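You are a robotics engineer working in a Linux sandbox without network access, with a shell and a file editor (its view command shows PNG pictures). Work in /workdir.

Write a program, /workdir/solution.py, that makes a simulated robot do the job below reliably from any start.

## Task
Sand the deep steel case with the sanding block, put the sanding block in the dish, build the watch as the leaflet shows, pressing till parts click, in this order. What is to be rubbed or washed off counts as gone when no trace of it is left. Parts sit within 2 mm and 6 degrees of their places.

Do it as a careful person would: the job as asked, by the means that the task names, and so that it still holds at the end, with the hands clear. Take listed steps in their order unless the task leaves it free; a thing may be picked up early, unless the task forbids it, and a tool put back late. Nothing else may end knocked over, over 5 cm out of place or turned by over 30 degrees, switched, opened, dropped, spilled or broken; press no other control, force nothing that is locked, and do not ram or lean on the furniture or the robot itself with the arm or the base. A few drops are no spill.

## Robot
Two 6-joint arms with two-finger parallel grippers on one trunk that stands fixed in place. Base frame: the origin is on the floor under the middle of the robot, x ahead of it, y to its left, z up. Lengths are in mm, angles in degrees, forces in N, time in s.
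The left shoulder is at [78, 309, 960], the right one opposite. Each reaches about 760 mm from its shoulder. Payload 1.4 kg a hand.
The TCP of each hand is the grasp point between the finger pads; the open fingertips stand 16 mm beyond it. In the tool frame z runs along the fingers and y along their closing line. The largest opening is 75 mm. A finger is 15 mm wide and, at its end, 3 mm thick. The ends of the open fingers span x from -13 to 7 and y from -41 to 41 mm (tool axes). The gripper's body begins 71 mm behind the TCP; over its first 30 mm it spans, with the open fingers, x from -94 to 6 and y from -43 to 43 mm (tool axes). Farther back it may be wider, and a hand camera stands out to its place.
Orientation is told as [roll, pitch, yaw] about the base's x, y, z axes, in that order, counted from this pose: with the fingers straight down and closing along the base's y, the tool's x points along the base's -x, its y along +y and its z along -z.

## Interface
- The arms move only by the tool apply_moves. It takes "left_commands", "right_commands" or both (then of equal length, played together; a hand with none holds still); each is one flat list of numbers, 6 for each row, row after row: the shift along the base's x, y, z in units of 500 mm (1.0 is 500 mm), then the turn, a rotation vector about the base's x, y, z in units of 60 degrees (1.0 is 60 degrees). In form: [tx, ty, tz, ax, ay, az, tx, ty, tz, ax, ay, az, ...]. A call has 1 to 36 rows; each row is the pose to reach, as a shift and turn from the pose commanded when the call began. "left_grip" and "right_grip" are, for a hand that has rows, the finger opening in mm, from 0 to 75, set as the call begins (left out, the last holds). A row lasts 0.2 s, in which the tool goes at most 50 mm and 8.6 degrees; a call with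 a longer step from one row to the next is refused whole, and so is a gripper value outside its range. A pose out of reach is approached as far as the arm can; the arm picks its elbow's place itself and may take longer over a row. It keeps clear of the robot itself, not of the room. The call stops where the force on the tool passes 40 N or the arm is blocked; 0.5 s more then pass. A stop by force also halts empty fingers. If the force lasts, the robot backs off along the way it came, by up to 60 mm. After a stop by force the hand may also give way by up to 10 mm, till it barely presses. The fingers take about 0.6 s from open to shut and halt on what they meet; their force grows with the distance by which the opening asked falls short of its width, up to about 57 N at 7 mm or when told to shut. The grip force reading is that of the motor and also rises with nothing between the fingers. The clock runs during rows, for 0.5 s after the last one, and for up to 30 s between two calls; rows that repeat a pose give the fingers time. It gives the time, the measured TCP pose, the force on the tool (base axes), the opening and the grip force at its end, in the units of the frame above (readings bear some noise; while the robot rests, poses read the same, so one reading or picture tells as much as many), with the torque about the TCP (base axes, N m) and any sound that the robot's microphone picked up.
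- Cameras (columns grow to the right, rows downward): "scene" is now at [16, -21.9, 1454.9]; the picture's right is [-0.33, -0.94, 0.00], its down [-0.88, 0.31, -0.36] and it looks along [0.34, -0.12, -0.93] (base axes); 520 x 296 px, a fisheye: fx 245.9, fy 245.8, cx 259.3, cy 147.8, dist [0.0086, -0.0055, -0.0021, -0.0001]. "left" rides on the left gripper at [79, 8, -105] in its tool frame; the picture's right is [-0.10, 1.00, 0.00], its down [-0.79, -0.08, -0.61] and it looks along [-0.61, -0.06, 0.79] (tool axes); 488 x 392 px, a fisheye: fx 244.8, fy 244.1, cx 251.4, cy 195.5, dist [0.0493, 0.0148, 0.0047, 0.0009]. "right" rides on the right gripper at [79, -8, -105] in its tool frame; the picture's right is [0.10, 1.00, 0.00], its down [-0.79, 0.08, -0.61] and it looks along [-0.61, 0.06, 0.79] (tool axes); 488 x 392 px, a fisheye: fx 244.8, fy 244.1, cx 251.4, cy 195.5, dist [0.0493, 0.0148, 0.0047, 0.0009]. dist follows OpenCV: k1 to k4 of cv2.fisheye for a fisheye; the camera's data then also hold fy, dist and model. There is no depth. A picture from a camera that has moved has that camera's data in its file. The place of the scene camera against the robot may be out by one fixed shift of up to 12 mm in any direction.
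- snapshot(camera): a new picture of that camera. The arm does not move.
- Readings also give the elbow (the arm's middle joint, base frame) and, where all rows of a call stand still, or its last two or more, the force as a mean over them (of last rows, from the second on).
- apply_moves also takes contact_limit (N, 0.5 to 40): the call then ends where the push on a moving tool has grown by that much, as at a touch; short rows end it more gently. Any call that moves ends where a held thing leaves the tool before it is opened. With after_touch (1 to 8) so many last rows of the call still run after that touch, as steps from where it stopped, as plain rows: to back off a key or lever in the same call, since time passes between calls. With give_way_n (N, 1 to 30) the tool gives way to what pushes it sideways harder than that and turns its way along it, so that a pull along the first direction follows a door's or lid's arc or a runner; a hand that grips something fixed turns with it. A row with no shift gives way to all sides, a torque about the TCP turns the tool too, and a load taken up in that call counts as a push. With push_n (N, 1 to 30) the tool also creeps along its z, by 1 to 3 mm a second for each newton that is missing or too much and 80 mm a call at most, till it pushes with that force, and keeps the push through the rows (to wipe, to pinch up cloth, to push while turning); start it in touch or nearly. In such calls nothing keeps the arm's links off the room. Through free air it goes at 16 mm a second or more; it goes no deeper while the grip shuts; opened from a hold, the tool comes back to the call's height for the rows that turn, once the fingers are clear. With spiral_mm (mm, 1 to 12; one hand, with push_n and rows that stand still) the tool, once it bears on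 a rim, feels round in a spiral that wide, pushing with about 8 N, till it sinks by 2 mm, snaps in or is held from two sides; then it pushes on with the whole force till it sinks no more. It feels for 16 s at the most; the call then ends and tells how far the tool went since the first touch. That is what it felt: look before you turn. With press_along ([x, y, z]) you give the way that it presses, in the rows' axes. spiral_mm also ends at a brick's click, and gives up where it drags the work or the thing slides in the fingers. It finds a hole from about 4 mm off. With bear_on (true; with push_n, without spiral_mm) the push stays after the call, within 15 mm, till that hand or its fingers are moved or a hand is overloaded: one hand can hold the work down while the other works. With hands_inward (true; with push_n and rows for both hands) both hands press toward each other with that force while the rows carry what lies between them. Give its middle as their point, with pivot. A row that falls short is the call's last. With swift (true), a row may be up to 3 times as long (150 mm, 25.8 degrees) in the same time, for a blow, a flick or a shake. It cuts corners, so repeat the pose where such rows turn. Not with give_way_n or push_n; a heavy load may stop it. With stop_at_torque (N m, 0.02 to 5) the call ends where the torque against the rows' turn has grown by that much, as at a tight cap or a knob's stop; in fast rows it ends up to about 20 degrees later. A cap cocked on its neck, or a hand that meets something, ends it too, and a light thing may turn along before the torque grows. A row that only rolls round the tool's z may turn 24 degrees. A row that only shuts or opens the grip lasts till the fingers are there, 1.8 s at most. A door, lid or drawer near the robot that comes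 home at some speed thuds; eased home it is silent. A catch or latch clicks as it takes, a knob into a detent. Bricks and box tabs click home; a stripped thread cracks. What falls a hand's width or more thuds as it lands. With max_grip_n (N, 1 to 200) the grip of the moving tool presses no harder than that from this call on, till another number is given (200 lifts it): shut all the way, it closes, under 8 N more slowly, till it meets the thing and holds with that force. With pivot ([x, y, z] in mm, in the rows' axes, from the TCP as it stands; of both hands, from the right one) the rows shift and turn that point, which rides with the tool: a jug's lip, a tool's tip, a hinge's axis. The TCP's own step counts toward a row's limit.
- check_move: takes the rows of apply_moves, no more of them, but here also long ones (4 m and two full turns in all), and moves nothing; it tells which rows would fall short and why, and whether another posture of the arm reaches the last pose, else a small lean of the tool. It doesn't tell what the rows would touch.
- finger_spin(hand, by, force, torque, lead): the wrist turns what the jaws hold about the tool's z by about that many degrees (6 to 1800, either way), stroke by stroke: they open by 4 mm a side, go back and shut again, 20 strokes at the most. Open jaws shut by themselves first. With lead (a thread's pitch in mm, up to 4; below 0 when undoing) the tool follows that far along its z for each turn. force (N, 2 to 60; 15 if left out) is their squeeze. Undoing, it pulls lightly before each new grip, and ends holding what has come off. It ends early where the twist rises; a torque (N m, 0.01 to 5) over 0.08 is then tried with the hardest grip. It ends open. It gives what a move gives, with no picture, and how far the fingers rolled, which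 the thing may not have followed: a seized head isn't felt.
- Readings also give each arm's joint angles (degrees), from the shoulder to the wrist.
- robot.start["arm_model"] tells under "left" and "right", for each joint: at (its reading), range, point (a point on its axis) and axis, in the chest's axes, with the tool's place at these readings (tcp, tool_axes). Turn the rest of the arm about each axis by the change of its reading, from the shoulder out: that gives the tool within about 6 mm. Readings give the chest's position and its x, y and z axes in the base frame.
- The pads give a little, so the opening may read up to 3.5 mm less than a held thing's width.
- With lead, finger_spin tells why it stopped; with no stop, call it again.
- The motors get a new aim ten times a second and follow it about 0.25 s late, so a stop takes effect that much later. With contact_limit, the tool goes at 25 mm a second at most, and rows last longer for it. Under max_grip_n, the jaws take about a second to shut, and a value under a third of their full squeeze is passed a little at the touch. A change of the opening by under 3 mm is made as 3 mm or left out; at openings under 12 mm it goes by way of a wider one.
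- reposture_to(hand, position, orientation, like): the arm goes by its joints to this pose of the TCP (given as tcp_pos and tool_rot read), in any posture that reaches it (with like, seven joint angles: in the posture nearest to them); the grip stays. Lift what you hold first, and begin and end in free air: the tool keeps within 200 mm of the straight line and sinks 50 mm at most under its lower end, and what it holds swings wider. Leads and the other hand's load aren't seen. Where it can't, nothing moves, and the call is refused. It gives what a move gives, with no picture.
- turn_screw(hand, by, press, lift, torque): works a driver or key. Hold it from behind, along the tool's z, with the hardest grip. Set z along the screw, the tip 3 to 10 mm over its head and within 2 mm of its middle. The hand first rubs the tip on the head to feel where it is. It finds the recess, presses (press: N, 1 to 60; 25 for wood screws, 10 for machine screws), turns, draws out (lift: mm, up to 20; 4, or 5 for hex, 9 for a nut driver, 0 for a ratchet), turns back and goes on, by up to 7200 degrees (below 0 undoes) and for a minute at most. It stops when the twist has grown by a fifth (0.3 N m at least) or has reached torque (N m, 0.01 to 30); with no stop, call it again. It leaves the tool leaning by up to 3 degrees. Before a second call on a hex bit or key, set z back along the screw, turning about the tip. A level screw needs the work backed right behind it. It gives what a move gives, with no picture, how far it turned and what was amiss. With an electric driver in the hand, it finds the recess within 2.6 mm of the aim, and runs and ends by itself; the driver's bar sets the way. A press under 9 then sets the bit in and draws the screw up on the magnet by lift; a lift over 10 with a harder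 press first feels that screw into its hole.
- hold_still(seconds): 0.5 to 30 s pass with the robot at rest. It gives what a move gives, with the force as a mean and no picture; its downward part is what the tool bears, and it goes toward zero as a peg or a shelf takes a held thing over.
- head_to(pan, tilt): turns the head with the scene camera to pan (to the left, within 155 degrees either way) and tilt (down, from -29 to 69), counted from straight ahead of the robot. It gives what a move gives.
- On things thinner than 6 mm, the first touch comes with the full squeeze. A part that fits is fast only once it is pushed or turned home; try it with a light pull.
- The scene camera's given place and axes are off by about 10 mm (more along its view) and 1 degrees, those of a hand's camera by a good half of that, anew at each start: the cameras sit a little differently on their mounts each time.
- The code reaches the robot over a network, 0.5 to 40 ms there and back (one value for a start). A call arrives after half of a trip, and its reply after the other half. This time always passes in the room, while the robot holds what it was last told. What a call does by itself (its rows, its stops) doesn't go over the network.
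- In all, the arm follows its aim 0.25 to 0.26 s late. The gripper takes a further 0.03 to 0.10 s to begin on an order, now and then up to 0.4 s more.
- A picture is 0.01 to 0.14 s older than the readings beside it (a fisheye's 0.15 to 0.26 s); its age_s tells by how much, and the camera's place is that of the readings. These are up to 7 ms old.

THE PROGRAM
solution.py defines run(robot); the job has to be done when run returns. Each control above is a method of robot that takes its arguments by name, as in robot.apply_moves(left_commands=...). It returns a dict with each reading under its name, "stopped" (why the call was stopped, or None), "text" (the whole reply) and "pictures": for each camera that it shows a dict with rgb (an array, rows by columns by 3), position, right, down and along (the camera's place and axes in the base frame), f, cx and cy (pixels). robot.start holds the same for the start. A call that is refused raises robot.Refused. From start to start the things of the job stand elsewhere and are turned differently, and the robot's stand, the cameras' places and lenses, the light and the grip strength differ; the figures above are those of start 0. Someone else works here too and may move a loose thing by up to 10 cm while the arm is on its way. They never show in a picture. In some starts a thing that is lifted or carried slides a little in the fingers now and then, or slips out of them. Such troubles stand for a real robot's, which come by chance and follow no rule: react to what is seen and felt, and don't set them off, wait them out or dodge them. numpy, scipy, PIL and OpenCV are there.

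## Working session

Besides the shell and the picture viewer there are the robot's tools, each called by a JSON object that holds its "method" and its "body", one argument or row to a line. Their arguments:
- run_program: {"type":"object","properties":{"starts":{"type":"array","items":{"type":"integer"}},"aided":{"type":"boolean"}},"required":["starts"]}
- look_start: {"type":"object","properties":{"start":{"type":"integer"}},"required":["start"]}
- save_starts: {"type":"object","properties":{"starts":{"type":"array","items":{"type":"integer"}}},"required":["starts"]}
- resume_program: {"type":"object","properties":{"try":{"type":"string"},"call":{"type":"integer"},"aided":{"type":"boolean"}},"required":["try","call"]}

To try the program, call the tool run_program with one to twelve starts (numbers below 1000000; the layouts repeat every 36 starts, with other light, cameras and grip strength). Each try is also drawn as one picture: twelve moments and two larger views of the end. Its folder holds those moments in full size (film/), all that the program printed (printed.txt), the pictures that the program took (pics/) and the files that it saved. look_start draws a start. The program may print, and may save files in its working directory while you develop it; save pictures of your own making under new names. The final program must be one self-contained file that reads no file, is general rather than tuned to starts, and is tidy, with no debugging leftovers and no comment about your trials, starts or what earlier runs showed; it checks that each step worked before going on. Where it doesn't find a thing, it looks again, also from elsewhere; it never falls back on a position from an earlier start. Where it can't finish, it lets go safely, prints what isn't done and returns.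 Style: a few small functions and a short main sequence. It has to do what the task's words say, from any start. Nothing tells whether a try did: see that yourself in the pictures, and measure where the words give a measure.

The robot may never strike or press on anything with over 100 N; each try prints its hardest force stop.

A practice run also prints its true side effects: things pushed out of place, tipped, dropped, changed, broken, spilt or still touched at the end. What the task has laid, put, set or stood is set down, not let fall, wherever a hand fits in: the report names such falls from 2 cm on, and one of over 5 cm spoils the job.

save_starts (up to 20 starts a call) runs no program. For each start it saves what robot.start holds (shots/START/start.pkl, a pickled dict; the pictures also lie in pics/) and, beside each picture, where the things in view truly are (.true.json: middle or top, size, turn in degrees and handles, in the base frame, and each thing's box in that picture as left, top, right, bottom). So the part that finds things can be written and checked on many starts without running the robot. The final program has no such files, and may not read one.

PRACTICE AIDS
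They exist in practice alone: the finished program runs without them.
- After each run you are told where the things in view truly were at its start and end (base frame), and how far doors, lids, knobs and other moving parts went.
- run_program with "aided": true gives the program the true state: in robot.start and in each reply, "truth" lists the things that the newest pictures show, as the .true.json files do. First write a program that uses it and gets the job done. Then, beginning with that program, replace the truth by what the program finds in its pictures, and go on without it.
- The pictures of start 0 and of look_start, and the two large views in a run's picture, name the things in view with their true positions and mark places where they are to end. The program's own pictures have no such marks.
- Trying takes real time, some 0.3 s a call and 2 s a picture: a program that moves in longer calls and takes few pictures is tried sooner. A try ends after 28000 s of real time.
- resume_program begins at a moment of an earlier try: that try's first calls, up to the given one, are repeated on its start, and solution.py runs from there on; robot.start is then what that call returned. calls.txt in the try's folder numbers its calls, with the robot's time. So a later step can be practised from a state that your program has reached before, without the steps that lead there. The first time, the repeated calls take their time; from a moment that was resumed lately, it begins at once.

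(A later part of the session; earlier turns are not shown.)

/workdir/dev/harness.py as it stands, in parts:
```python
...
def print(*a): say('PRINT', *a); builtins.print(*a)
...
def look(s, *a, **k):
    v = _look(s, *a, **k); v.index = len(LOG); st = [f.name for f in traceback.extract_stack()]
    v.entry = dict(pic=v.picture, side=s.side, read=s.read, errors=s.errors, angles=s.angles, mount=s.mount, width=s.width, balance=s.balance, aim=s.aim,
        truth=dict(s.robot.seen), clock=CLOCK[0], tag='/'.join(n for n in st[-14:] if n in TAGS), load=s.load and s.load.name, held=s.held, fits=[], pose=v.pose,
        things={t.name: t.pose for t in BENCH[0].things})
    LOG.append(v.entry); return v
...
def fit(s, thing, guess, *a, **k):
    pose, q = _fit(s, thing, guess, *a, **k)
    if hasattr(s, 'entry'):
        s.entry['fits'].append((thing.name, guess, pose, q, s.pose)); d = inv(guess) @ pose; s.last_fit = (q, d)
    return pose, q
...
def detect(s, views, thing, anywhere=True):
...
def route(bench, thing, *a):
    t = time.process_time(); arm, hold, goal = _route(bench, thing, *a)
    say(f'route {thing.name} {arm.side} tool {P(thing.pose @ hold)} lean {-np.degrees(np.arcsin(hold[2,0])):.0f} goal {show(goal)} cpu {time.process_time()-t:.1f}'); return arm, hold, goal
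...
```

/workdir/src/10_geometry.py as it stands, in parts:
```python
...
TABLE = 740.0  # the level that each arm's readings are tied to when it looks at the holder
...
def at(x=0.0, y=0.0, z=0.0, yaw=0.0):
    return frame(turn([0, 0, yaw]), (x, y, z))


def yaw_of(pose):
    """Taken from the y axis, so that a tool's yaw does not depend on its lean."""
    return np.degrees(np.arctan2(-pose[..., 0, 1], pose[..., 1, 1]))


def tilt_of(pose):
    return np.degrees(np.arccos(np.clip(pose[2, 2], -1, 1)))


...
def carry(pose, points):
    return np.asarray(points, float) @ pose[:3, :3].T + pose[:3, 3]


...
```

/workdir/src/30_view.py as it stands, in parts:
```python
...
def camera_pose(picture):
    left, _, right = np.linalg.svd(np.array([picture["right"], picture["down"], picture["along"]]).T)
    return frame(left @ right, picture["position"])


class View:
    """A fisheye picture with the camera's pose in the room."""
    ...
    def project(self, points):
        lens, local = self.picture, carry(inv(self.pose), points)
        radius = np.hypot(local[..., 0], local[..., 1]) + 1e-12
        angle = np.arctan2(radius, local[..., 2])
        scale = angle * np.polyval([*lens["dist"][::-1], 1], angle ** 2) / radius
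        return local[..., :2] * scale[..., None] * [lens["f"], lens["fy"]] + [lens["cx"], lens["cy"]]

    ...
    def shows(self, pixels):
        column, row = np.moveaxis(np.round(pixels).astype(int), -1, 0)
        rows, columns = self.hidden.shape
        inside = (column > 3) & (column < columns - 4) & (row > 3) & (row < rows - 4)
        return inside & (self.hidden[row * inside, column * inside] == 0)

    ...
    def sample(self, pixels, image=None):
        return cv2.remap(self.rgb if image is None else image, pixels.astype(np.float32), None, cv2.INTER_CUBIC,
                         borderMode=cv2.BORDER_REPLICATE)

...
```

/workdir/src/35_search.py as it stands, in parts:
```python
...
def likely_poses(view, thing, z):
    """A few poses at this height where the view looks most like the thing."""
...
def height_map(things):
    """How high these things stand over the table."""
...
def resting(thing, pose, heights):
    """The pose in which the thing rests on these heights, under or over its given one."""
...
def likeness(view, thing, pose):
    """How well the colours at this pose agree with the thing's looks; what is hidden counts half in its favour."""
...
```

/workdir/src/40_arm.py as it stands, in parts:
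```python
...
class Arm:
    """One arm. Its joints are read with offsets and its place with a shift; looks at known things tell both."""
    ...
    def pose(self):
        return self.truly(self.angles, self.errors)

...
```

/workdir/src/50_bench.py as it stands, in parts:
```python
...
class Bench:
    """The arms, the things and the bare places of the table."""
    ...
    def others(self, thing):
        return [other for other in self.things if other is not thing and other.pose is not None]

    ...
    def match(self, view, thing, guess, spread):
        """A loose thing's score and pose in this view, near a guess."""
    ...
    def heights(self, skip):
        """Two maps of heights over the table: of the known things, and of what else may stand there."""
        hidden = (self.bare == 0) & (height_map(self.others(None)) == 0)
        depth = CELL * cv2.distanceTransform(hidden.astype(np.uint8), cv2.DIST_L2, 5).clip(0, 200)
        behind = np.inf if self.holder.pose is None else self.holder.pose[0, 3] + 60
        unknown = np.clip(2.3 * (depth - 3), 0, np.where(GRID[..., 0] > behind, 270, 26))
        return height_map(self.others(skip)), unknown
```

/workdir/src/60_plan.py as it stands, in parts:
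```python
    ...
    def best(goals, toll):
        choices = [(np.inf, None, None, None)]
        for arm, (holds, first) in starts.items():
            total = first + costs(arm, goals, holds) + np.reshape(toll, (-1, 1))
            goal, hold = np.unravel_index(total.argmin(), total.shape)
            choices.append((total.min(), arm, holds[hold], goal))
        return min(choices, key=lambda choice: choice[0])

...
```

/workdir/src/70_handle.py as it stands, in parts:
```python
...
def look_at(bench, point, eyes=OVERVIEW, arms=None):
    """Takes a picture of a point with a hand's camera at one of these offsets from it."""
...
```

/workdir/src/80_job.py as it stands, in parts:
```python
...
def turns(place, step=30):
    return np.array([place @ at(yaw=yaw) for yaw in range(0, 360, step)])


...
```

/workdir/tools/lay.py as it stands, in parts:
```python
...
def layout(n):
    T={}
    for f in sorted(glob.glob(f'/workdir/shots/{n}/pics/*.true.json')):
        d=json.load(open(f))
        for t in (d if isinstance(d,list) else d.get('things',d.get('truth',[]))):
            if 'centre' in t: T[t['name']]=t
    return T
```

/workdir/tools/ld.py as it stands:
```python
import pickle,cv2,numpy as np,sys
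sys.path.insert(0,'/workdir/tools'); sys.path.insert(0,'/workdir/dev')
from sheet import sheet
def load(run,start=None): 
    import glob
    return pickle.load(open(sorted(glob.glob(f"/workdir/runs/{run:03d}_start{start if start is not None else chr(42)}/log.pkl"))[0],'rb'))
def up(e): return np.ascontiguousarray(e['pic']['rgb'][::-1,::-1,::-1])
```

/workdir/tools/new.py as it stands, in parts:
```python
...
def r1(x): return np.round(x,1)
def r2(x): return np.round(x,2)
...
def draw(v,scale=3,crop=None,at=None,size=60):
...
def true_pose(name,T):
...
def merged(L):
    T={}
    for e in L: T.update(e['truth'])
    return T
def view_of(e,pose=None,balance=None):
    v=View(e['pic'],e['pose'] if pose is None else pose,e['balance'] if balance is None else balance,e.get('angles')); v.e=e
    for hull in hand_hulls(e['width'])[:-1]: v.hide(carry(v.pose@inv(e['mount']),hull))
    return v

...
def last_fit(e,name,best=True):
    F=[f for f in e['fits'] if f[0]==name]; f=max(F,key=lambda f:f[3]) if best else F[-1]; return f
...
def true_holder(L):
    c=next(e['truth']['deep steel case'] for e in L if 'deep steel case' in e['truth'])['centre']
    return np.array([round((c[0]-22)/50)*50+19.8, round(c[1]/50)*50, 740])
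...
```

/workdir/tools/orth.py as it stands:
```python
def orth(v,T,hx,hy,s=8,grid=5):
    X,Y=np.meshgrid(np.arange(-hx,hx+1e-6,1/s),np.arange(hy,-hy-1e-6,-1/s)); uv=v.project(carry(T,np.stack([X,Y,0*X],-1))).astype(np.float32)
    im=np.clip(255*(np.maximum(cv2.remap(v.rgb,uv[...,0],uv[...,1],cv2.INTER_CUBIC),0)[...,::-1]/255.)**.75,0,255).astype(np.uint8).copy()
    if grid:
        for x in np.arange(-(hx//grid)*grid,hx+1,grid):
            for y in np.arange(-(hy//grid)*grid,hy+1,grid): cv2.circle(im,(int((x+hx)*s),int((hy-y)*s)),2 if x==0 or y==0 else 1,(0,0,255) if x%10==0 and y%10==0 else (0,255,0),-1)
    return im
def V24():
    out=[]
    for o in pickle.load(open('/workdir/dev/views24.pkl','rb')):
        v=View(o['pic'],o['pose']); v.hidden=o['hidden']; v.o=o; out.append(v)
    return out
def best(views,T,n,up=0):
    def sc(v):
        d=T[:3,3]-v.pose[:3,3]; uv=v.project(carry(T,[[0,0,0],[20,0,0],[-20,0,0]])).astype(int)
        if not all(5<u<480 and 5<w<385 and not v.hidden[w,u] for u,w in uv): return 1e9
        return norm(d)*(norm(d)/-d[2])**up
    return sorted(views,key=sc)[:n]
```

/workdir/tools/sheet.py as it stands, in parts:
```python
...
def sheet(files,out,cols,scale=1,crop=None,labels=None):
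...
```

View /workdir/v/a.png

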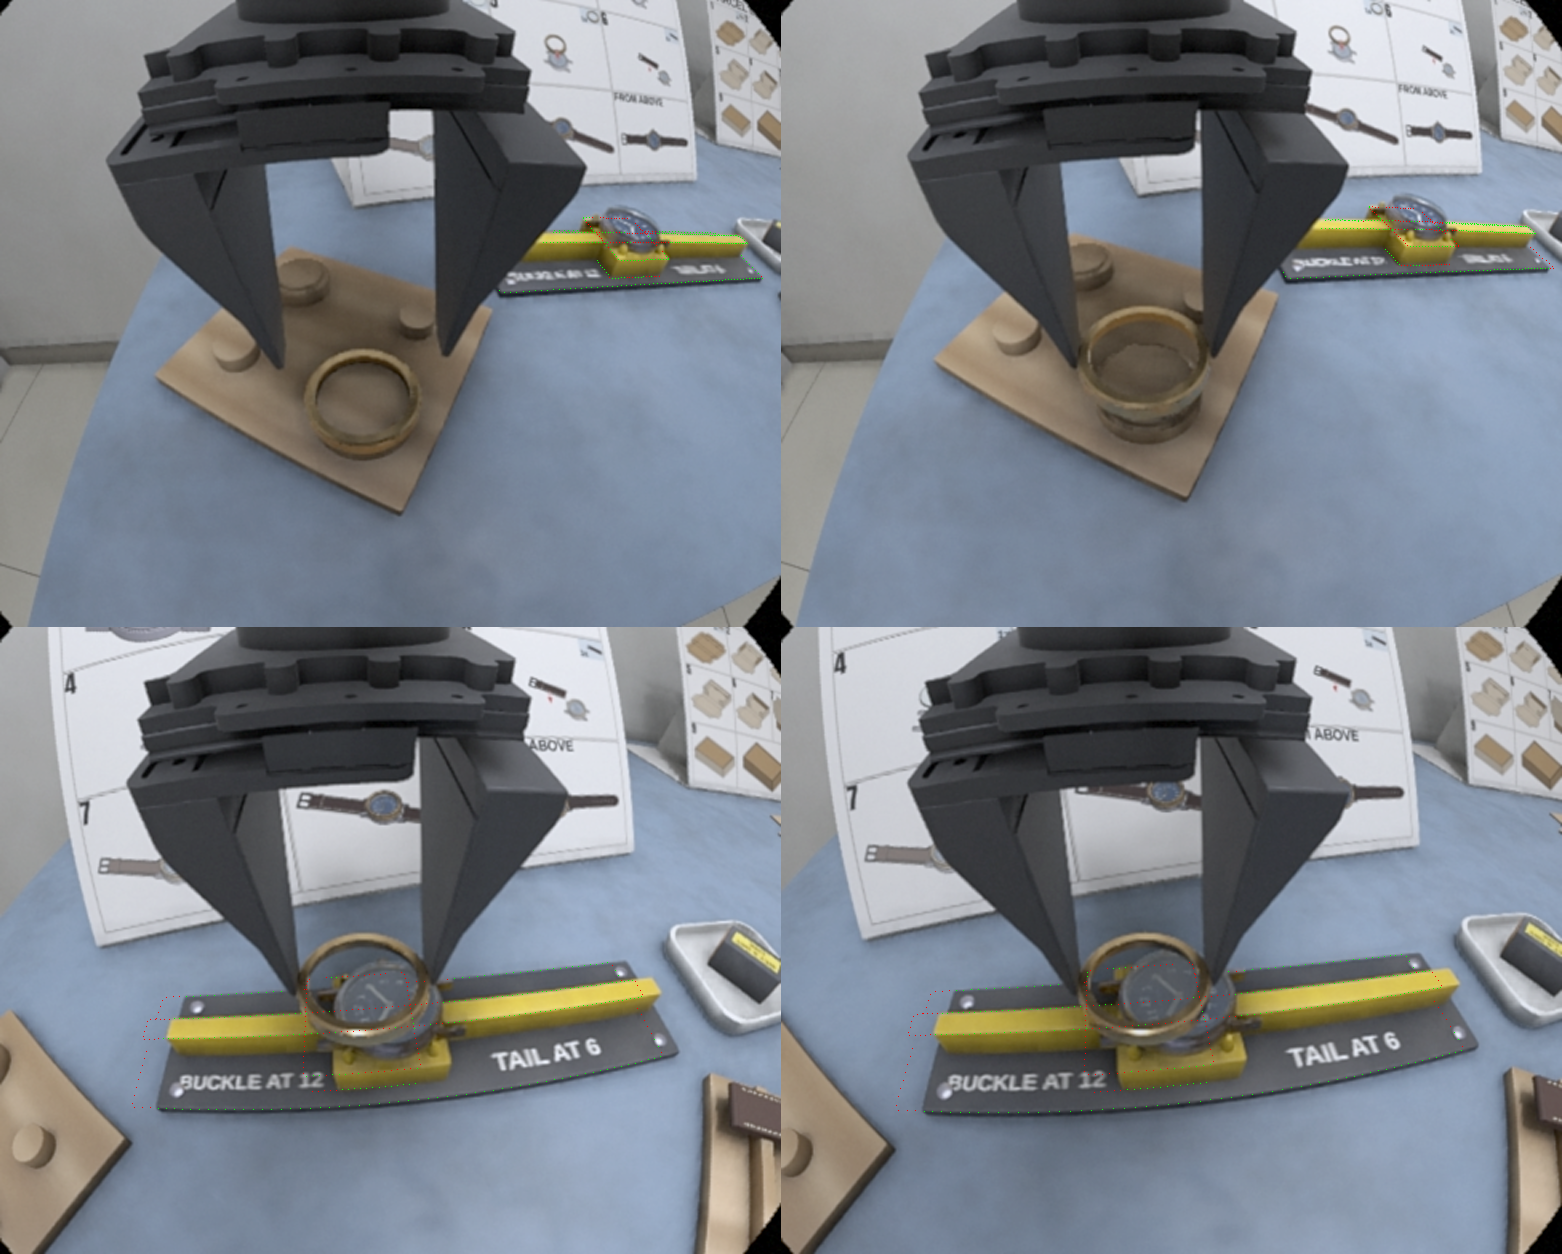

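```bash
cd /workdir && f(){ sed 's/holder 0/h/; s/ shift / /; s/ next \[[^]]*\]//'; }; W=200 ./lg 32 8 'STEP 6' 22 1 'arrive' | f; echo; W=200 ./lg 32 10 'STEP 10' 26 1 'arrive' | f; cat runs/032_start0/printed.txt; grep 'detect buckle' runs/032_start5/log.txt | head -3
```

```text
 168.1 STEP 6 @61
 168.1 > drop_in movement ring @61
 168.1 > take movement ring 0.00 None @61
 168.1 route movement ring left tool (-60.6 265.2 34.6 y-105 t13.9) lean 14 goal 2 cpu 0.2
 190.3 detect movement ring ok #15 0.76 q 0.83 (-62.6 265.6 16.4 y0 t0.3) T[-60 263 17..22 y-88 t0] E[-2.8 2.6 -0.4]
 190.3 look #15 left (-61.8 262.3 48.3 y-104.8 t13.9) h.18 [0 0 0]
 190.3 detect movement ring any ok #15 0.78 q 0.84 (-62.6 265.6 16.4 y0 t0.2) T[-60 263 17..22 y-88 t0] E[-2.8 2.6 -0.4]
 190.3 route movement ring left tool (-62.5 266 35.2 y-105 t14.2) lean 14 goal 2 cpu 0.2
 197 detect parts board ok #16 0.69 q 0.88 (-90.2 230.3 -0.8 y91.8 t0.5) T[-87 227 0..19 y-88 t0] E[-3.4 3.3 -0.3 -0.2d]
 197 detect movement ring ok #16 0.46 q 0.59 (-63.1 267 17 y0 t0.5) T[-60 263 17..22 y-88 t0] E[-3.3 4 0.3]
 197 detect glass ok #16 0.46 q 0.16 (-119.2 264 16.5 y0 t0.1) T[-116 261 17..22 y-88 t0] E[-3.4 3 0.1]
 197 look #16 left (-62.7 262.4 20.2 y-104.9 t14.2) h.11 [0 0.1 0]
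 203.8 detect parts board ok #17 0.67 q 0.85 (-90.2 230.1 -1.1 y91.8 t0.5) T[-87 227 0..19 y-88 t0] E[-3.3 3 -0.6 -0.2d]
 203.8 detect movement ring ok #17 0.48 q 0.61 (-63.1 265.9 15.5 y0 t0.5) T[-60 263 17..22 y-88 t0] E[-3.3 2.9 -1.2]
 203.8 detect glass NO #17 0.40 q 0.61 (-119.4 263.6 16.2 y0 t0.1) T[-116 261 17..22 y-88 t0] E[-3.6 2.6 -0.2]
 203.8 look #17 left (-65.3 264.8 20 y-105.3 t14.3) h.12 [0 0 0]
 210.4 detect parts board ok #18 0.64 q 0.80 (-89.9 230.5 -1 y91.9 t0.5) T[-87 227 0..19 y-88 t0] E[-3.1 3.5 -0.5 -0.1d]
 210.4 detect movement ring NO #18 0.45 q 0.58 (-62.8 267.2 16.9 y0 t0.4) T[-60 263 17..22 y-88 t0] E[-3 4.2 0.1]
 210.4 detect glass ok #18 0.46 q 0.23 (-119 264 16.3 y0 t0.1) T[-116 261 17..22 y-88 t0] E[-3.2 3 -0.1]
 210.4 look #18 left (-62.8 261.6 19.2 y-105.2 t13.4) h.11 [0 0 0]
 216.4 look #19 left (-65.9 262.7 33.7 y-105.2 t13.8) h.32 [0 0 0] | load q 0.43 d [0 -0.7 0.4][-2 -0.1 0] at (-64.7 266.3 31.6 y0 t1.4) T[-62 264 33..38 y-88 t0] E[-2.9 2.3 -2.2]
 216.4 route movement ring left tool (-64.7 266.3 49.3 y-105.2 t13.8) lean 12 goal (-131.8 63.1 0 y0 t0.0) cpu 2.6

 787 STEP 10 @348
 787 > fit_strap buckle strap @348
 787 > straighten 1.00 @348
 794.9 look #63 right (-5.7 -15.9 75.5 y-74.7 t8.1) h.77 [1 0.2 -0.1]
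 794.9 case (0 0 21.7 y3 t0.0) T[2 0 22..33 y-89 t0] E[0 0.1 -0.4 2.0d]
 803.1 look #64 right (4.1 -2.5 48.9 y2.4 t8.2) h.96 [0.1 -1.7 0.4]
 816.5 look #65 right (3.5 1.3 35.1 y3.1 t8.0) h.93 [-0.5 1.1 -0.3]
 832.9 look #66 right (-6.1 -15.9 75.2 y-74.7 t7.9) h.77 [0.5 0.7 0]
 832.9 case (0 0 21.7 y-1.5 t0.0) T[2 1 22..33 y-92 t0] E[0 -1.1 -0.4 0.5d]
 832.9 > take buckle strap [0 3.5 3.5 7 7] None @371
 832.9 > search buckle strap @371
 842 look #67 right (-116.2 -20.6 124.3 y-0.5 t7.9) h.92 [0.2 -0.4 -0.4]
 842 detect parts board any ok #67 0.75 q 1.00 (-85 206.1 -0.1 y122 t0.1) T[-84 205 0..19 y-58 t0] E[-1.2 1.1 0.4 0.0d]
 842 detect strap rest any ok #67 0.63 q 0.79 (-101.2 -105.8 -0.1 y98 t0.2) T[-101 -106 0..17 y-82 t0] E[-0.5 0.2 0.4 0.0d]
 842 detect dish any ok #67 0.61 q 1.00 (10 -224.5 -0.1 y90.1 t0.2) T[10 -225 0..14 y-90 t0] E[-0.2 0.5 0.1 0.1d]
 842 detect buckle strap any NO #67 0.24 q 0.29 (-98.3 -46.6 8.6 y-171.1 t0.1) T[-140 -55 8..12 y5 t0] E[-0.7 1.7 0.6 3.9d]
 850 look #68 right (-186.2 49.9 124.7 y0.1 t7.7) h.94 [-0.2 0 -0.6]
 850 detect parts board any ok #68 0.72 q 1.00 (-84.5 205.1 1.1 y121.9 t0.4) T[-84 205 0..19 y-58 t0] E[-0.7 0.1 1.6 -0.1d]
 850 detect strap rest any ok #68 0.57 q 0.85 (-102.4 -103.8 1.4 y97.3 t1.1) T[-101 -106 0..17 y-82 t0] E[-1.5 2.3 1.9 -0.7d]
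 850 detect dish any ok #68 0.52 q 1.00 (9.8 -224.4 -0.2 y90.5 t0.3) T[10 -225 0..14 y-90 t0] E[-0.4 0.6 0 0.5d]
 850 detect buckle strap any NO #68 0.21 q 0.33 (-97.7 -46.5 15 y-171.6 t27.3) T[-140 -55 8..12 y5 t0] E[0.2 0.7 1.9 3.4d]
 859.6 look #69 right (-183.8 -88.2 123.5 y-0.1 t8.3) h.92 [2.1 1.2 -1.5]
 859.6 detect parts board any ok #69 0.63 q 1.00 (-81.1 206.1 -0.9 y121.5 t0.4) T[-84 205 0..19 y-58 t0] E[2.7 1.1 -0.4 -0.5d]
 859.6 detect strap rest any ok #69 0.49 q 0.70 (-100.9 -105.3 -0.9 y96.9 t1.2) T[-101 -106 0..17 y-82 t0] E[-0.1 0.8 -0.4 -1.1d]
 859.6 detect dish any NO #69 0.33 q 0.71 (9.6 -228.6 0.7 y177.5 t0.2) T[10 -225 0..14 y-90 t0] E[-0.5 -3.6 0.9 87.5d]
 859.6 detect buckle strap any NO #69 0.20 q 0.24 (-97.2 -45.9 7.6 y-164.4 t0.1) T[-140 -55 8..12 y5 t0] E[1.5 -2.4 -0.5 10.6d]
trying again: the dish had moved
  84.7     detect buckle strap any ok #5 0.64 q 0.71 next [0.49] (-216.6 -35.9 0.5 y-1.0 t0.4) T[-173 -39 0..4 y179 t0] E[-1.1 2.4 0.6 0.0d]
 715.2      detect buckle strap any NO #51 0.23 q 0.30 next [0.22] (-123.2 -164.3 21.5 y83.3 t0.1) T[-173 -39 0..4 y179 t0] E[54.6 -82.9 21.6 84.3d]
```

```bash
cd /workdir && ls runs/032_start5/pics | tail -4; cat > /tmp/a.py <<'E'
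exec(open('/workdir/tools/new.py').read())
L=load(32,10); ims=[]
for i in (67,68):
    e=L[i]; f=last_fit(e,'buckle strap'); v=view_of(e,f[4]); ims.append(draw(v,3.2,at=e['things']['holder']@at(-140,-55,8),size=110))
import glob
P=sorted(glob.glob('runs/032_start5/pics/*right.png'))[-2:]
for p in P: ims.append(cv2.resize(cv2.imread(p)[::-1,::-1],(704,563)))
sheet(ims,'v/a.png',2,1)
E
python3 /tmp/a.py
```

```text
323_right.json
323_right.png
326_right.json
326_right.png
```

View /workdir/v/a.png

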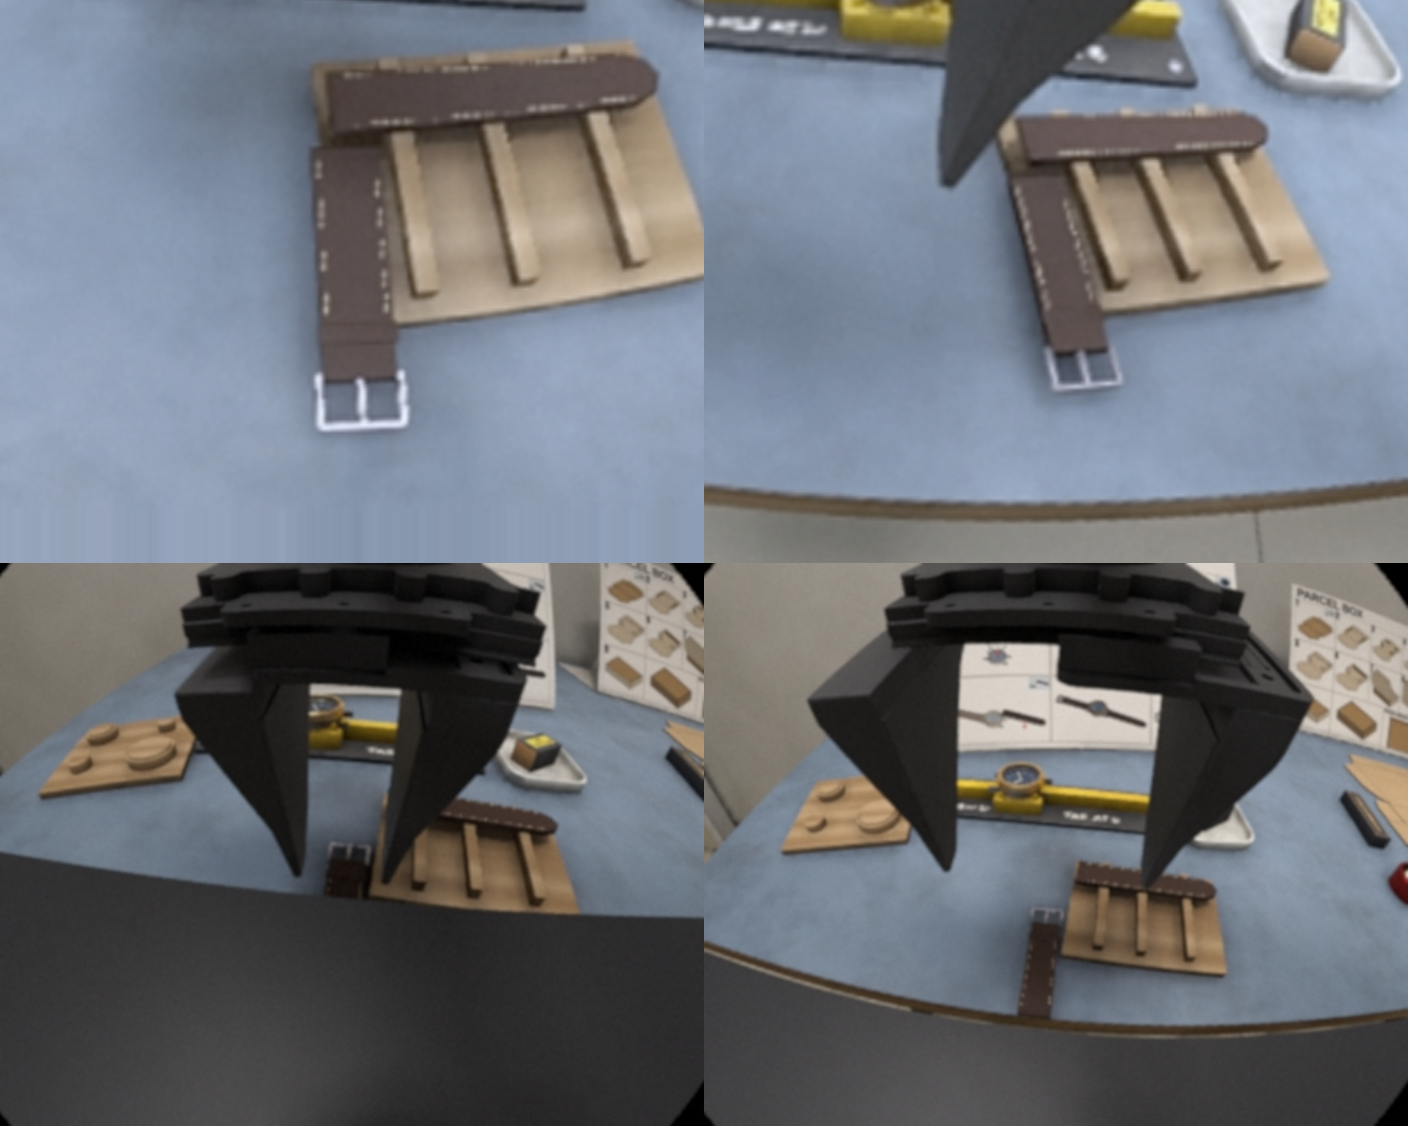

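```bash
cd /workdir && cat tools/lay.py | head -30; cat > /tmp/a.py <<'E'
exec(open('/workdir/tools/new.py').read())
import json
rows=[]
for p in sorted(glob.glob('runs/032_start5/pics/*right.png'))[-2:]:
    J=json.load(open(p[:-3]+'json')); J['rgb']=cv2.imread(p)[...,::-1]; J.setdefault('f',J.get('fx')); v=View(J,camera_pose(J))
    g=cv2.GaussianBlur(J['rgb'].astype(float).sum(2),(0,0),1); out=[]
    for c in (30,80,130,380,440):
        col=g[:,c]; r=8+np.argmax(col[8:]>col[8:30].mean()*1.25+45); u=np.array([(c-J['cx'])/J['f'],(r-J['cy'])/J['fy']]); d=norm(u); th=d
        for _ in range(8): th=d/np.polyval([*J['dist'][::-1],1],th**2)
        ray=v.pose[:3,:3]@np.r_[u/d*np.sin(th),np.cos(th)]; out.append(ray[0]/-ray[2])
    print(r1(v.pose[:3,3]),r2(out)); rows.append((v.pose[0,3],v.pose[2,3],np.median(out)))
(x1,z1,s1),(x2,z2,s2)=rows; z=(x1+s1*z1-x2-s2*z2)/(s1-s2); print('edge',x1+s1*(z1-z),z)
E
python3 /tmp/a.py; python3 -c "
import cv2; im=cv2.imread('/workdir/runs/032_start5/film.png'); print(im.shape); cv2.imwrite('/workdir/v/a.png', cv2.resize(im[im.shape[0]*3//5:],None,fx=.8,fy=.8))"
```

```text
import json,glob,pickle
def layout(n):
    T={}
    for f in sorted(glob.glob(f'/workdir/shots/{n}/pics/*.true.json')):
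        d=json.load(open(f))
        for t in (d if isinstance(d,list) else d.get('things',d.get('truth',[]))):
            if 'centre' in t: T[t['name']]=t
    return T
[129.4 -85.5 894.5] [0.71 0.73 0.74 0.83 0.85]
[123.6 -87.3 970.1] [0.31 0.32 0.33 0.36 0.33]
edge 163.04914590967834 848.8505808799116
(1000, 1280, 3)
```

View /workdir/v/a.png

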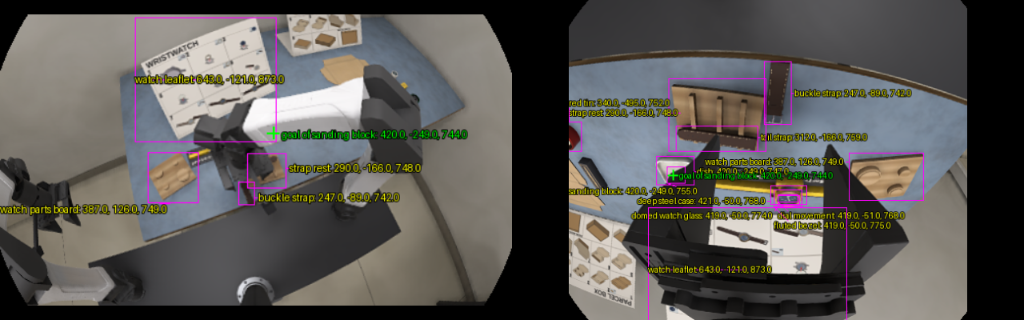

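```bash
cd /workdir && cat > /tmp/a.py <<'E'
exec(open('/workdir/tools/new.py').read())
# scene camera pictures + hand views: rays to the plate's front edge
rows=[]
for st in (1,6,9,10):
    L=load(32,st); H0=true_holder(L)
    for e in L:
        H=e['things']['holder']
        if H is None: continue
        P=at(*(H0-H[:3,3]))@e['pose']
        if P[0,3]>300 or abs(yaw_of(P@inv(e['mount'])))>20: continue
        J=e['pic']; g=cv2.GaussianBlur(J['rgb'].astype(float).sum(2),(0,0),1); out=[]
        for c in (150,200,250,300,350):
            col=g[:,c]
            if col[3:6].mean()>260: continue
            r=3+np.argmax(col[3:]>col[3:6].mean()*1.25+45); u=np.array([(c-J['cx'])/J['f'],(r-J['cy'])/J['fy']]); d=norm(u); th=d
            for _ in range(8): th=d/np.polyval([*J['dist'][::-1],1],th**2)
            ray=P[:3,:3]@np.r_[u/d*np.sin(th),np.cos(th)]; out.append(ray[0]/-ray[2])
        if len(out)>3 and np.ptp(out)<.03: rows.append((P[0,3],P[2,3],np.median(out)))
R=np.array(rows); print(len(R)); print(r2(R[np.argsort(R[:,2])][::max(1,len(R)//10)]))
A=np.c_[np.ones(len(R)),R[:,2]]; b=R[:,0]+R[:,2]*R[:,1]; print(np.linalg.lstsq(A,b,rcond=None)[:2])
sys.path.insert(0,'tools'); from lay import layout
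for n in range(36):
    T=layout(n); b=T.get('buckle strap'); c=T['deep steel case']['centre']
    print(n, b and (b['centre'][:2], [round(z-740) for z in b['foot_top_z']], b['yaw'], b['tilt']), c[:2], end=' | ' if n%2==0 else '\n')
E
python3 /tmp/a.py | sed 's/\.0\b//g'
```

```text
0Traceback (most recent call last):
  File "/tmp/a.py", line 19, in <module>
    R=np.array(rows); print(len(R)); print(r2(R[np.argsort(R[:,2])][::max(1,len(R)//10)]))
                                                           ~^^^^^
IndexError: too many indices for array: array is 1-dimensional, but 2 were indexed
```

```bash
cd /workdir && cat > /tmp/a.py <<'E'
exec(open('/workdir/tools/new.py').read())
sys.path.insert(0,'tools'); from lay import layout
for n in range(36):
    T=layout(n); b=T.get('buckle strap'); c=T['deep steel case']['centre']
    print(n, b and (b['centre'][:2], [round(z-740) for z in b['foot_top_z']], b['yaw'], b['tilt']), c[:2], end=' | ' if n%2==0 else '\n')
# all pictures with the camera near the robot
import json
rows=[]
for p in glob.glob('runs/0*/pics/*_[lr]*.json'):
    J=json.load(open(p))
    if 'position' not in J or J['position'][0]>215 or abs(J['position'][1])>350 or abs(J['right'][1])<.93: continue
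    J['rgb']=cv2.imread(p[:-4]+'png')[...,::-1]; J.setdefault('f',J.get('fx')); P=camera_pose(J)
    g=cv2.GaussianBlur(J['rgb'].astype(float).sum(2),(0,0),1); out=[]
    for c in (170,210,250,290,330):
        col=g[:,c]
        if col[3:6].mean()>260: continue
        r=3+np.argmax(col[3:]>col[3:6].mean()*1.25+45); u=np.array([(c-J['cx'])/J['f'],(r-J['cy'])/J['fy']]); d=norm(u); th=d
        for _ in range(8): th=d/np.polyval([*J['dist'][::-1],1],th**2)
        ray=P[:3,:3]@np.r_[u/d*np.sin(th),np.cos(th)]; out.append(ray[0]/-ray[2])
    if len(out)>3 and np.ptp(out)<.06: rows.append((P[0,3],P[2,3],np.median(out)))
R=np.array(rows); print(len(R)); print(r2(R[np.argsort(R[:,2])][::max(1,len(R)//10)]))
A=np.c_[np.ones(len(R)),R[:,2]]; b=R[:,0]+R[:,2]*R[:,1]; x=np.linalg.lstsq(A,b,rcond=None)[0]; print(x,np.std(A@x-b))
E
python3 /tmp/a.py | sed 's/\.0\b//g'
```

```text
0 ([493, -167], [0, 4], -165, 0) [572, -100] | 1 ([259, -229], [17, 21], -101, 0) [422, -100]
2 ([348, -33], [0, 4], 80, 0) [522, 0] | 3 ([451, -238], [0, 15], -69, 7) [572, 50]
4 ([355, -288], [-2, 28], 7, 27) [522, -100] | 5 ([247, -89], [0, 4], 179, 0) [422, -50]
6 ([237, -81], [0, 17], 96, 10) [422, 100] | 7 ([339, -326], [0, 4], -86, 0) [522, -100]
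8 ([383, -67], [0, 4], -80, 0) [472, -50] | 9 ([427, -199], [0, 4], 97, 0) [472, 50]
10 ([330, -105], [8, 12], 5, 0) [472, -50] | 11 ([367, -204], [17, 21], -69, 0) [522, -50]
12 ([305, -131], [17, 21], -32, 0) [472, 0] | 13 ([419, -332], [0, 4], -97, 0) [472, -50]
14 ([435, -121], [6, 10], -50, 0) [472, 0] | 15 ([372, 36], [0, 4], 164, 0) [472, 50]
16 ([303, -333], [0, 4], -177, 0) [472, -50] | 17 ([466, -45], [0, 4], -137, 0) [572, 0]
18 ([303, -244], [0, 4], 73, 0) [472, -50] | 19 ([481, -12], [0, 4], 128, 0) [572, -50]
20 ([481, -122], [4, 19], -131, 8) [472, 50] | 21 ([404, -157], [0, 4], -108, 0) [472, 0]
22 ([404, -131], [-2, 31], 11, 19) [572, 50] | 23 ([496, -202], [4, 21], 37, 11) [472, 0]
24 ([321, -181], [0, 4], 14, 0) [472, 100] | 25 ([342, -31], [0, 4], 118, 0) [522, 0]
26 ([308, -23], [0, 4], -2, 0) [472, 50] | 27 ([451, -55], [0, 4], -179, 0) [572, 50]
28 ([401, -140], [0, 4], -82, 0) [522, -50] | 29 ([461, -130], [14, 18], -173, 0) [472, 50]
30 ([436, -19], [0, 4], -89, 0) [522, -50] | 31 ([262, 28], [0, 31], 125, 18) [422, 100]
32 ([217, -399], [0, 4], 179, 0) [422, -100] | 33 ([381, -145], [-2, 19], 90, 44) [422, 50]
34 ([375, -335], [0, 4], 27, 0) [472, -50] | 35 ([316, -74], [0, 4], -111, 0) [522, 100]
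2
[[160.5  977.5    0.09]
 [134.3  971.4    0.23]]
[178.77670536 780.75361888] 1.4210854715202004e-14
```

```bash
cd /workdir && cat > /tmp/a.py <<'E'
exec(open('/workdir/tools/new.py').read())
sys.path.insert(0,'tools'); from lay import layout
ims=[]
for n in (3,4,6,9,12,13,14,20,21,22,23,29,31,32,33,28):
    S=pickle.load(open(f'shots/{n}/start.pkl','rb')); b=layout(n)['buckle strap']; best=None
    for cam,p in S['pictures'].items():
        v=View(p,camera_pose(p)); c=np.array(b['centre']); px=v.project(c); d=norm(c-v.pose[:3,3])
        ok=v.shows(px[None])[0] and v.sample(px[None,None]).sum()>60
        sc=(d if cam!='scene' else d*.9)+1000*(not ok)+400*(cam!='scene' and px[1]>200)
        if best is None or sc<best[0]: best=(sc,v,px,d,cam)
    _,v,px,d,cam=best; half=int(75*245/d); im=cv2.getRectSubPix(np.ascontiguousarray(v.picture['rgb'][...,::-1]),(2*half,2*half),tuple(map(float,px)))
    im=cv2.resize((255*(im/255.)**.7).astype(np.uint8),(300,300),interpolation=cv2.INTER_CUBIC)
    if cam!='scene': im=im[::-1,::-1].copy()
    cv2.putText(im,f'{n} {cam}',(3,16),0,.6,(0,0,255),2); ims.append(im)
sheet(ims,'v/a.png',4,1)
E
python3 /tmp/a.py
```

```text
(no output)
```

View /workdir/v/a.png

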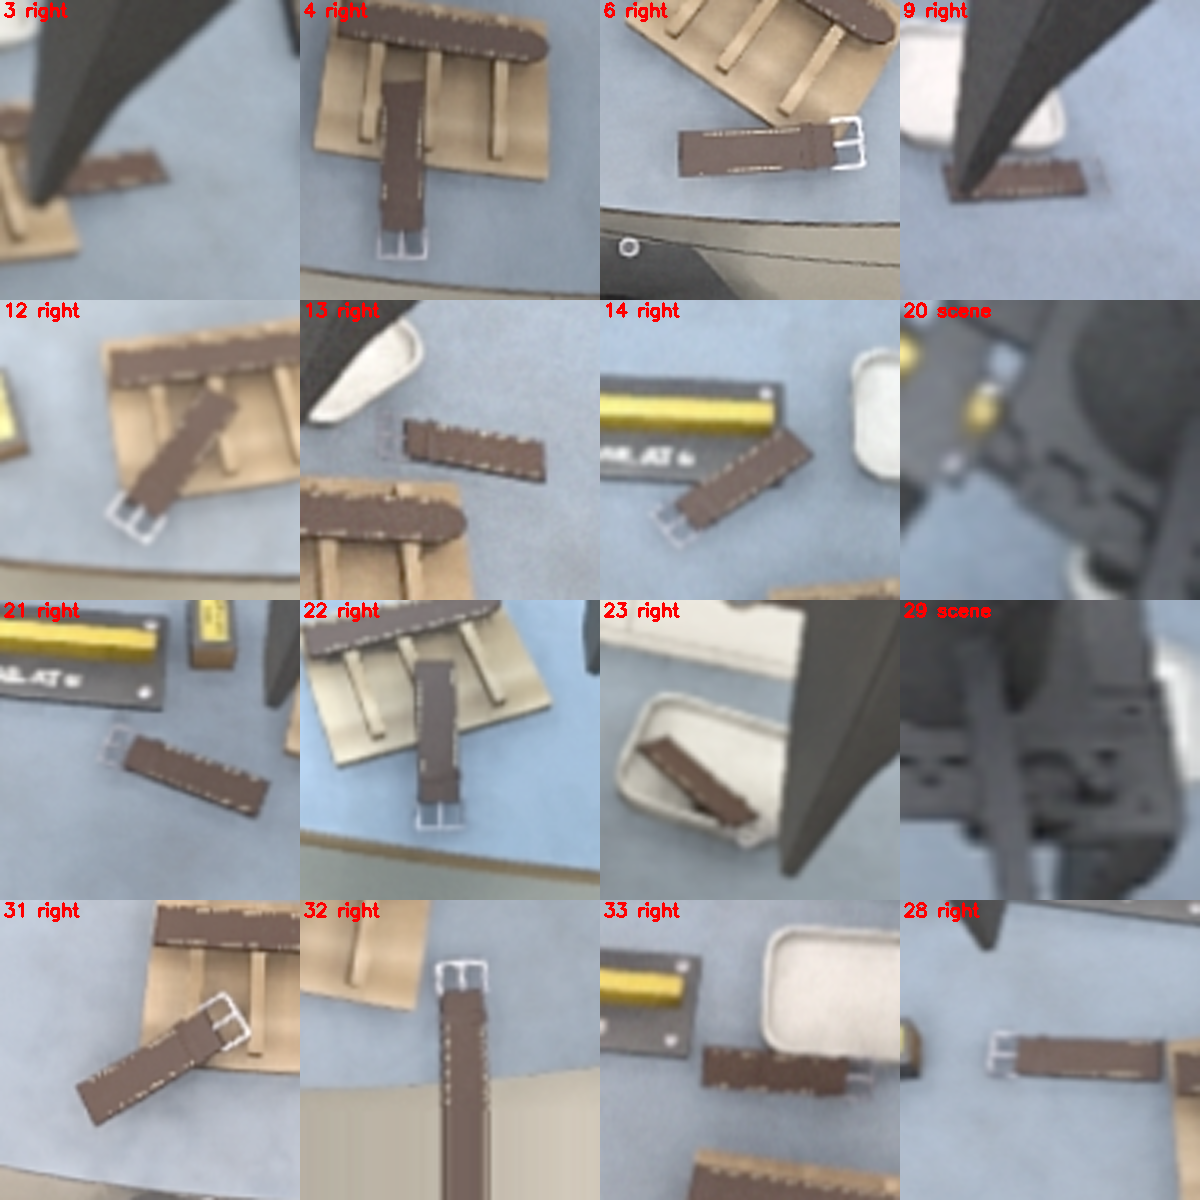

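```bash
cd /workdir && cat > dev/prof.py <<'E'
exec(open('/workdir/tools/new.py').read())
import time,cProfile,pstats,resource
def bench_at(run,st,step):
    S=[s for s in pickle.load(open(f'/workdir/runs/{run:03d}_start{st}/states.pkl','rb')) if s['step']==step][0]
    f=Arm.find_mount; Arm.find_mount=lambda a,p:None
    b=Bench(type('R',(),{'start':{**_START0,**S['start']}})); Arm.find_mount=f
    T={t.name:t for t in b.things}
    for n,d in S['things'].items(): vars(T[n]).update(d)
    for a,d in zip(b.arms,S['arms']): vars(a).update(d); a.load=a.load and T[a.load]
    b.parts=[T[n] for n in S['loose']]; b.bare=np.unpackbits(S['bare'])[:b.bare.size].reshape(b.bare.shape); return b
if __name__=='__main__':
    b=bench_at(32,1,6); L=load(32,1); e=L[24]; a=b.arms[e['side']=='right']; a.errors=e['errors']; a.angles=e['angles']
    def T(n,f):
        t=time.process_time(); w=time.time(); f(); print(n,round(time.process_time()-t,2),round(time.time()-w,2),resource.getrusage(0).ru_maxrss//1024)
    a.look=lambda:view_of(e); a.travel=lambda *x:None; b.use=lambda a:None
    P=cProfile.Profile(); P.enable()
    T('look',lambda:b.look(a)); T('detect',lambda:b.detect([view_of(e)],b.ring)); T('detect',lambda:b.detect([view_of(e)],b.buckle))
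    T('heights',lambda:b.heights(None)); T('route',lambda:route(b,b.ring,b.case.pose@turns(b.ring.seat)))
    T('look_at',lambda:look_at(b,b.case.middle)); T('survey',lambda:[b.detect([view_of(x) for x in L[:8]],t) for t in b.loose])
    P.disable(); pstats.Stats(P).sort_stats('tottime').print_stats(12)
E
python3 dev/prof.py | cut -c1-150 | grep -v '^$'; OMP_NUM_THREADS=1 python3 dev/prof.py | head -7
```

```text
look 0.56 0.51 217
detect 0.47 0.5 220
detect 0.26 0.26 226
heights 0.01 0.01 226
route 0.38 0.39 226
look_at 0.72 0.73 226
survey 62.59 45.29 384
         7475243 function calls (7473269 primitive calls) in 47.632 seconds
   Ordered by: internal time
   List reduced from 401 to 12 due to restriction <12>
   ncalls  tottime  percall  cumtime  percall filename:lineno(function)
   340402    6.596    0.000    6.596    0.000 {method 'reduce' of 'numpy.ufunc' objects}
       82    5.807    0.071   15.772    0.192 /workdir/src/35_search.py:24(by_colours)
      481    4.422    0.009    8.966    0.019 /workdir/src/30_view.py:118(vote)
    61692    2.940    0.000    5.523    0.000 /workdir/src/30_view.py:47(project)
   106690    2.827    0.000    4.786    0.000 /workdir/src/20_shapes.py:52(hides)
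    15335    2.530    0.000    5.370    0.000 /workdir/src/35_search.py:9(cells)
   331475    1.895    0.000    1.964    0.000 /workdir/src/10_geometry.py:54(carry)
     8214    1.777    0.000    1.777    0.000 {remap}
       59    1.469    0.025    3.070    0.052 /workdir/src/30_view.py:38(materials)
   141276    0.946    0.000    0.946    0.000 {method 'astype' of 'numpy.ndarray' objects}
look 0.41 0.43 216
detect 0.47 0.5 219
detect 0.26 0.25 225
heights 0.01 0.01 225
route 0.37 0.37 225
look_at 0.65 0.65 225
survey 48.5 50.25 382
```

```bash
cd /workdir && cat > /tmp/a.py <<'E'
__name__='x'; exec(open('/workdir/dev/prof.py').read())
b=bench_at(32,10,10); L=load(32,10); H0=true_holder(L); T=merged(L); H=b.holder.pose
ground=height_map([o for o in b.others(b.buckle)])
print('tail',err('tail strap',b.tail.pose,T,H,H0))
for i in (67,68,69):
    v=view_of(L[i])
    for z in (0,17):
        for g in likely_poses(v,b.buckle,TABLE+z):
            E=err('buckle strap',g,T,H,H0)
            if norm(E[:2])<25:
                on=resting(b.buckle,g,ground); s,p=b.fit(v,b.buckle,g,ground)
                print(i,z,r1(E),'on',r1(err('buckle strap',on,T,H,H0)),r1(tilt_of(on)),'->',r2(s),r1(err('buckle strap',p,T,H,H0)),r1(tilt_of(p)))
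    t=true_pose('buckle strap',T); t=at(*(H[:3,3]-H0))@t; print('  from truth',r2(b.match(v,b.buckle,t,(6,6,1.5,1,1,5))[0]),r2(v.fit(b.buckle,t,(6,6,1.5,1,1,5),(4,3,2,2),b.others(b.buckle))[1]),r2(likeness(v,b.buckle,t)))
E
python3 /tmp/a.py
```

```text
tail [-1.06493747  0.92799951  1.31550522  0.00277862]
67 0 [-1. -1. -8. 13.] on [-1.5 -1.1  5.2 12.8] 11.9 -> 0.15 [-0.5 -4.   2.5 11.6] 0.0
67 0 [  10.3    4.    -8.  -161. ] on [   9.9    4.7    7.9 -161.7] 23.8 -> 0.15 [  12.2    1.1    2.3 -164.9] 0.0
67 0 [ -3.5  -0.8  -8.  -17. ] on [ -3.9  -0.3   6.  -18.2] 16.5 -> 0.15 [ -1.6  -5.1   2.3 -11.2] 0.0
67 0 [  9.8  -3.7  -8.  163. ] on [  9.5  -3.3   9.2 161.6] 17.6 -> 0.0 [  9.8  -3.7  -8.  163. ] 0.0
67 17 [-5.  1.  9. 13.] on [-5.   1.   2.3 13. ] 0.0 -> 0.23 [-2.3  3.   2.2  4.2] 0.1
67 17 [   7.3    6.6    9.  -167. ] on [   6.9    6.9    6.6 -168. ] 15.6 -> 0.17 [  10.7    4.1    3.7 -171.6] 30.8
67 17 [  18.3    6.     9.  -161. ] on [  17.8    6.7    9.6 -162.2] 25.1 -> 0.13 [  21.4    4.8   10.7 -169.2] 25.0
  from truth 0.49 0.79 0.22
68 0 [ 7. -5. -8. 13.] on [ 6.4 -4.1  9.9 11. ] 30.1 -> 0.0 [ 7. -5. -8. 13.] 0.0
68 0 [  21.3    0.6   -8.  -167. ] on [  20.8    1.2   12.  -168.9] 25.7 -> 0.0 [  21.3    0.6   -8.  -167. ] 0.0
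68 0 [ -1.5  -5.   -8.  -23. ] on [ -1.6  -4.3   7.9 -24.7] 21.2 -> 0.13 [ -2.3 -10.4   2.3 -19.8] 0.0
68 17 [   9.3    6.6    9.  -167. ] on [   8.9    6.9    6.9 -168. ] 15.5 -> 0.31 [  11.4    3.7    6.  -176.2] 13.6
68 17 [-7.  1.  9. 13.] on [-7.   1.   2.3 13. ] 0.0 -> 0.2 [-1.4 -1.   2.4 12.7] 0.1
  from truth 0.44 0.7 0.36
69 0 [  21.3    6.6   -8.  -167. ] on [  20.9    6.9   10.  -168. ] 15.4 -> 0.0 [  21.3    6.6   -8.  -167. ] 0.0
69 0 [ 3.  1. -8. 13.] on [ 2.5  0.9  6.  12.7] 11.5 -> 0.0 [ 3.  1. -8. 13.] 0.0
69 0 [   8.3    6.    -8.  -161. ] on [   7.9    6.     7.3 -161.3] 11.7 -> 0.11 [   9.5    6.9    2.1 -163. ] 0.2
69 0 [ -1.5  -0.8  -8.  -17. ] on [ -2.1  -0.5   6.2 -17.6] 16.9 -> 0.16 [ -1.2   3.8   2.3 -11.3] 0.0
69 17 [   9.3    2.6    9.  -167. ] on [   8.9    2.8    7.5 -167.8] 14.1 -> 0.18 [   4.5    2.2    6.5 -164.5] 31.1
69 17 [-7. -1.  9. 13.] on [-7.  -1.   2.3 13. ] 0.0 -> 0.2 [-1.  -1.9  2.1 10.6] 0.2
69 17 [ 20.5   5.2   9.  -17. ] on [ 20.    5.2   9.8 -16.7] 11.7 -> 0.15 [ 13.7   3.4   8.  -14.2] 12.2
  from truth 0.5 0.76 0.33
```

```bash
cd /workdir && cat > /tmp/a.py <<'E'
exec(open('/workdir/tools/new.py').read())
ims=[]; C=[]
for run,st,i in ((32,10,67),(32,10,68),(32,9,5),(32,6,5),(32,1,5),(32,2,5)):
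    L=load(run,st); H0=true_holder(L); e=L[i]; H=e['things']['holder']; v=view_of(e); T=merged(L[:8]); t=at(*(H[:3,3]-H0))@true_pose('buckle strap',T)
    im=draw(v,1.9,at=t@at(42),size=85); px=v.project(carry(t,[(x,y,3.8) for x in range(15,50,4) for y in (-3,0,3)])); c=np.log(v.sample(px[None])[0]+8).mean(0); print(st,r2([c[0]-c[1],c[2]-c[1],c[1]]))
    m=v.materials; v.rgb=255*np.dstack([m['leather'],m['wood'],m['dark']]); ims+=[im,draw(v,1.9,at=t@at(42),size=85)]
sheet(ims,'v/a.png',4,1)
E
python3 /tmp/a.py
```

```text
10 [ 0.17 -0.02  4.1 ]
10 [ 0.17 -0.02  4.14]
9 [ 0.17 -0.02  4.36]
6 [ 0.15 -0.01  4.36]
1 [ 0.18 -0.05  4.08]
2 [ 0.16 -0.03  4.32]
```

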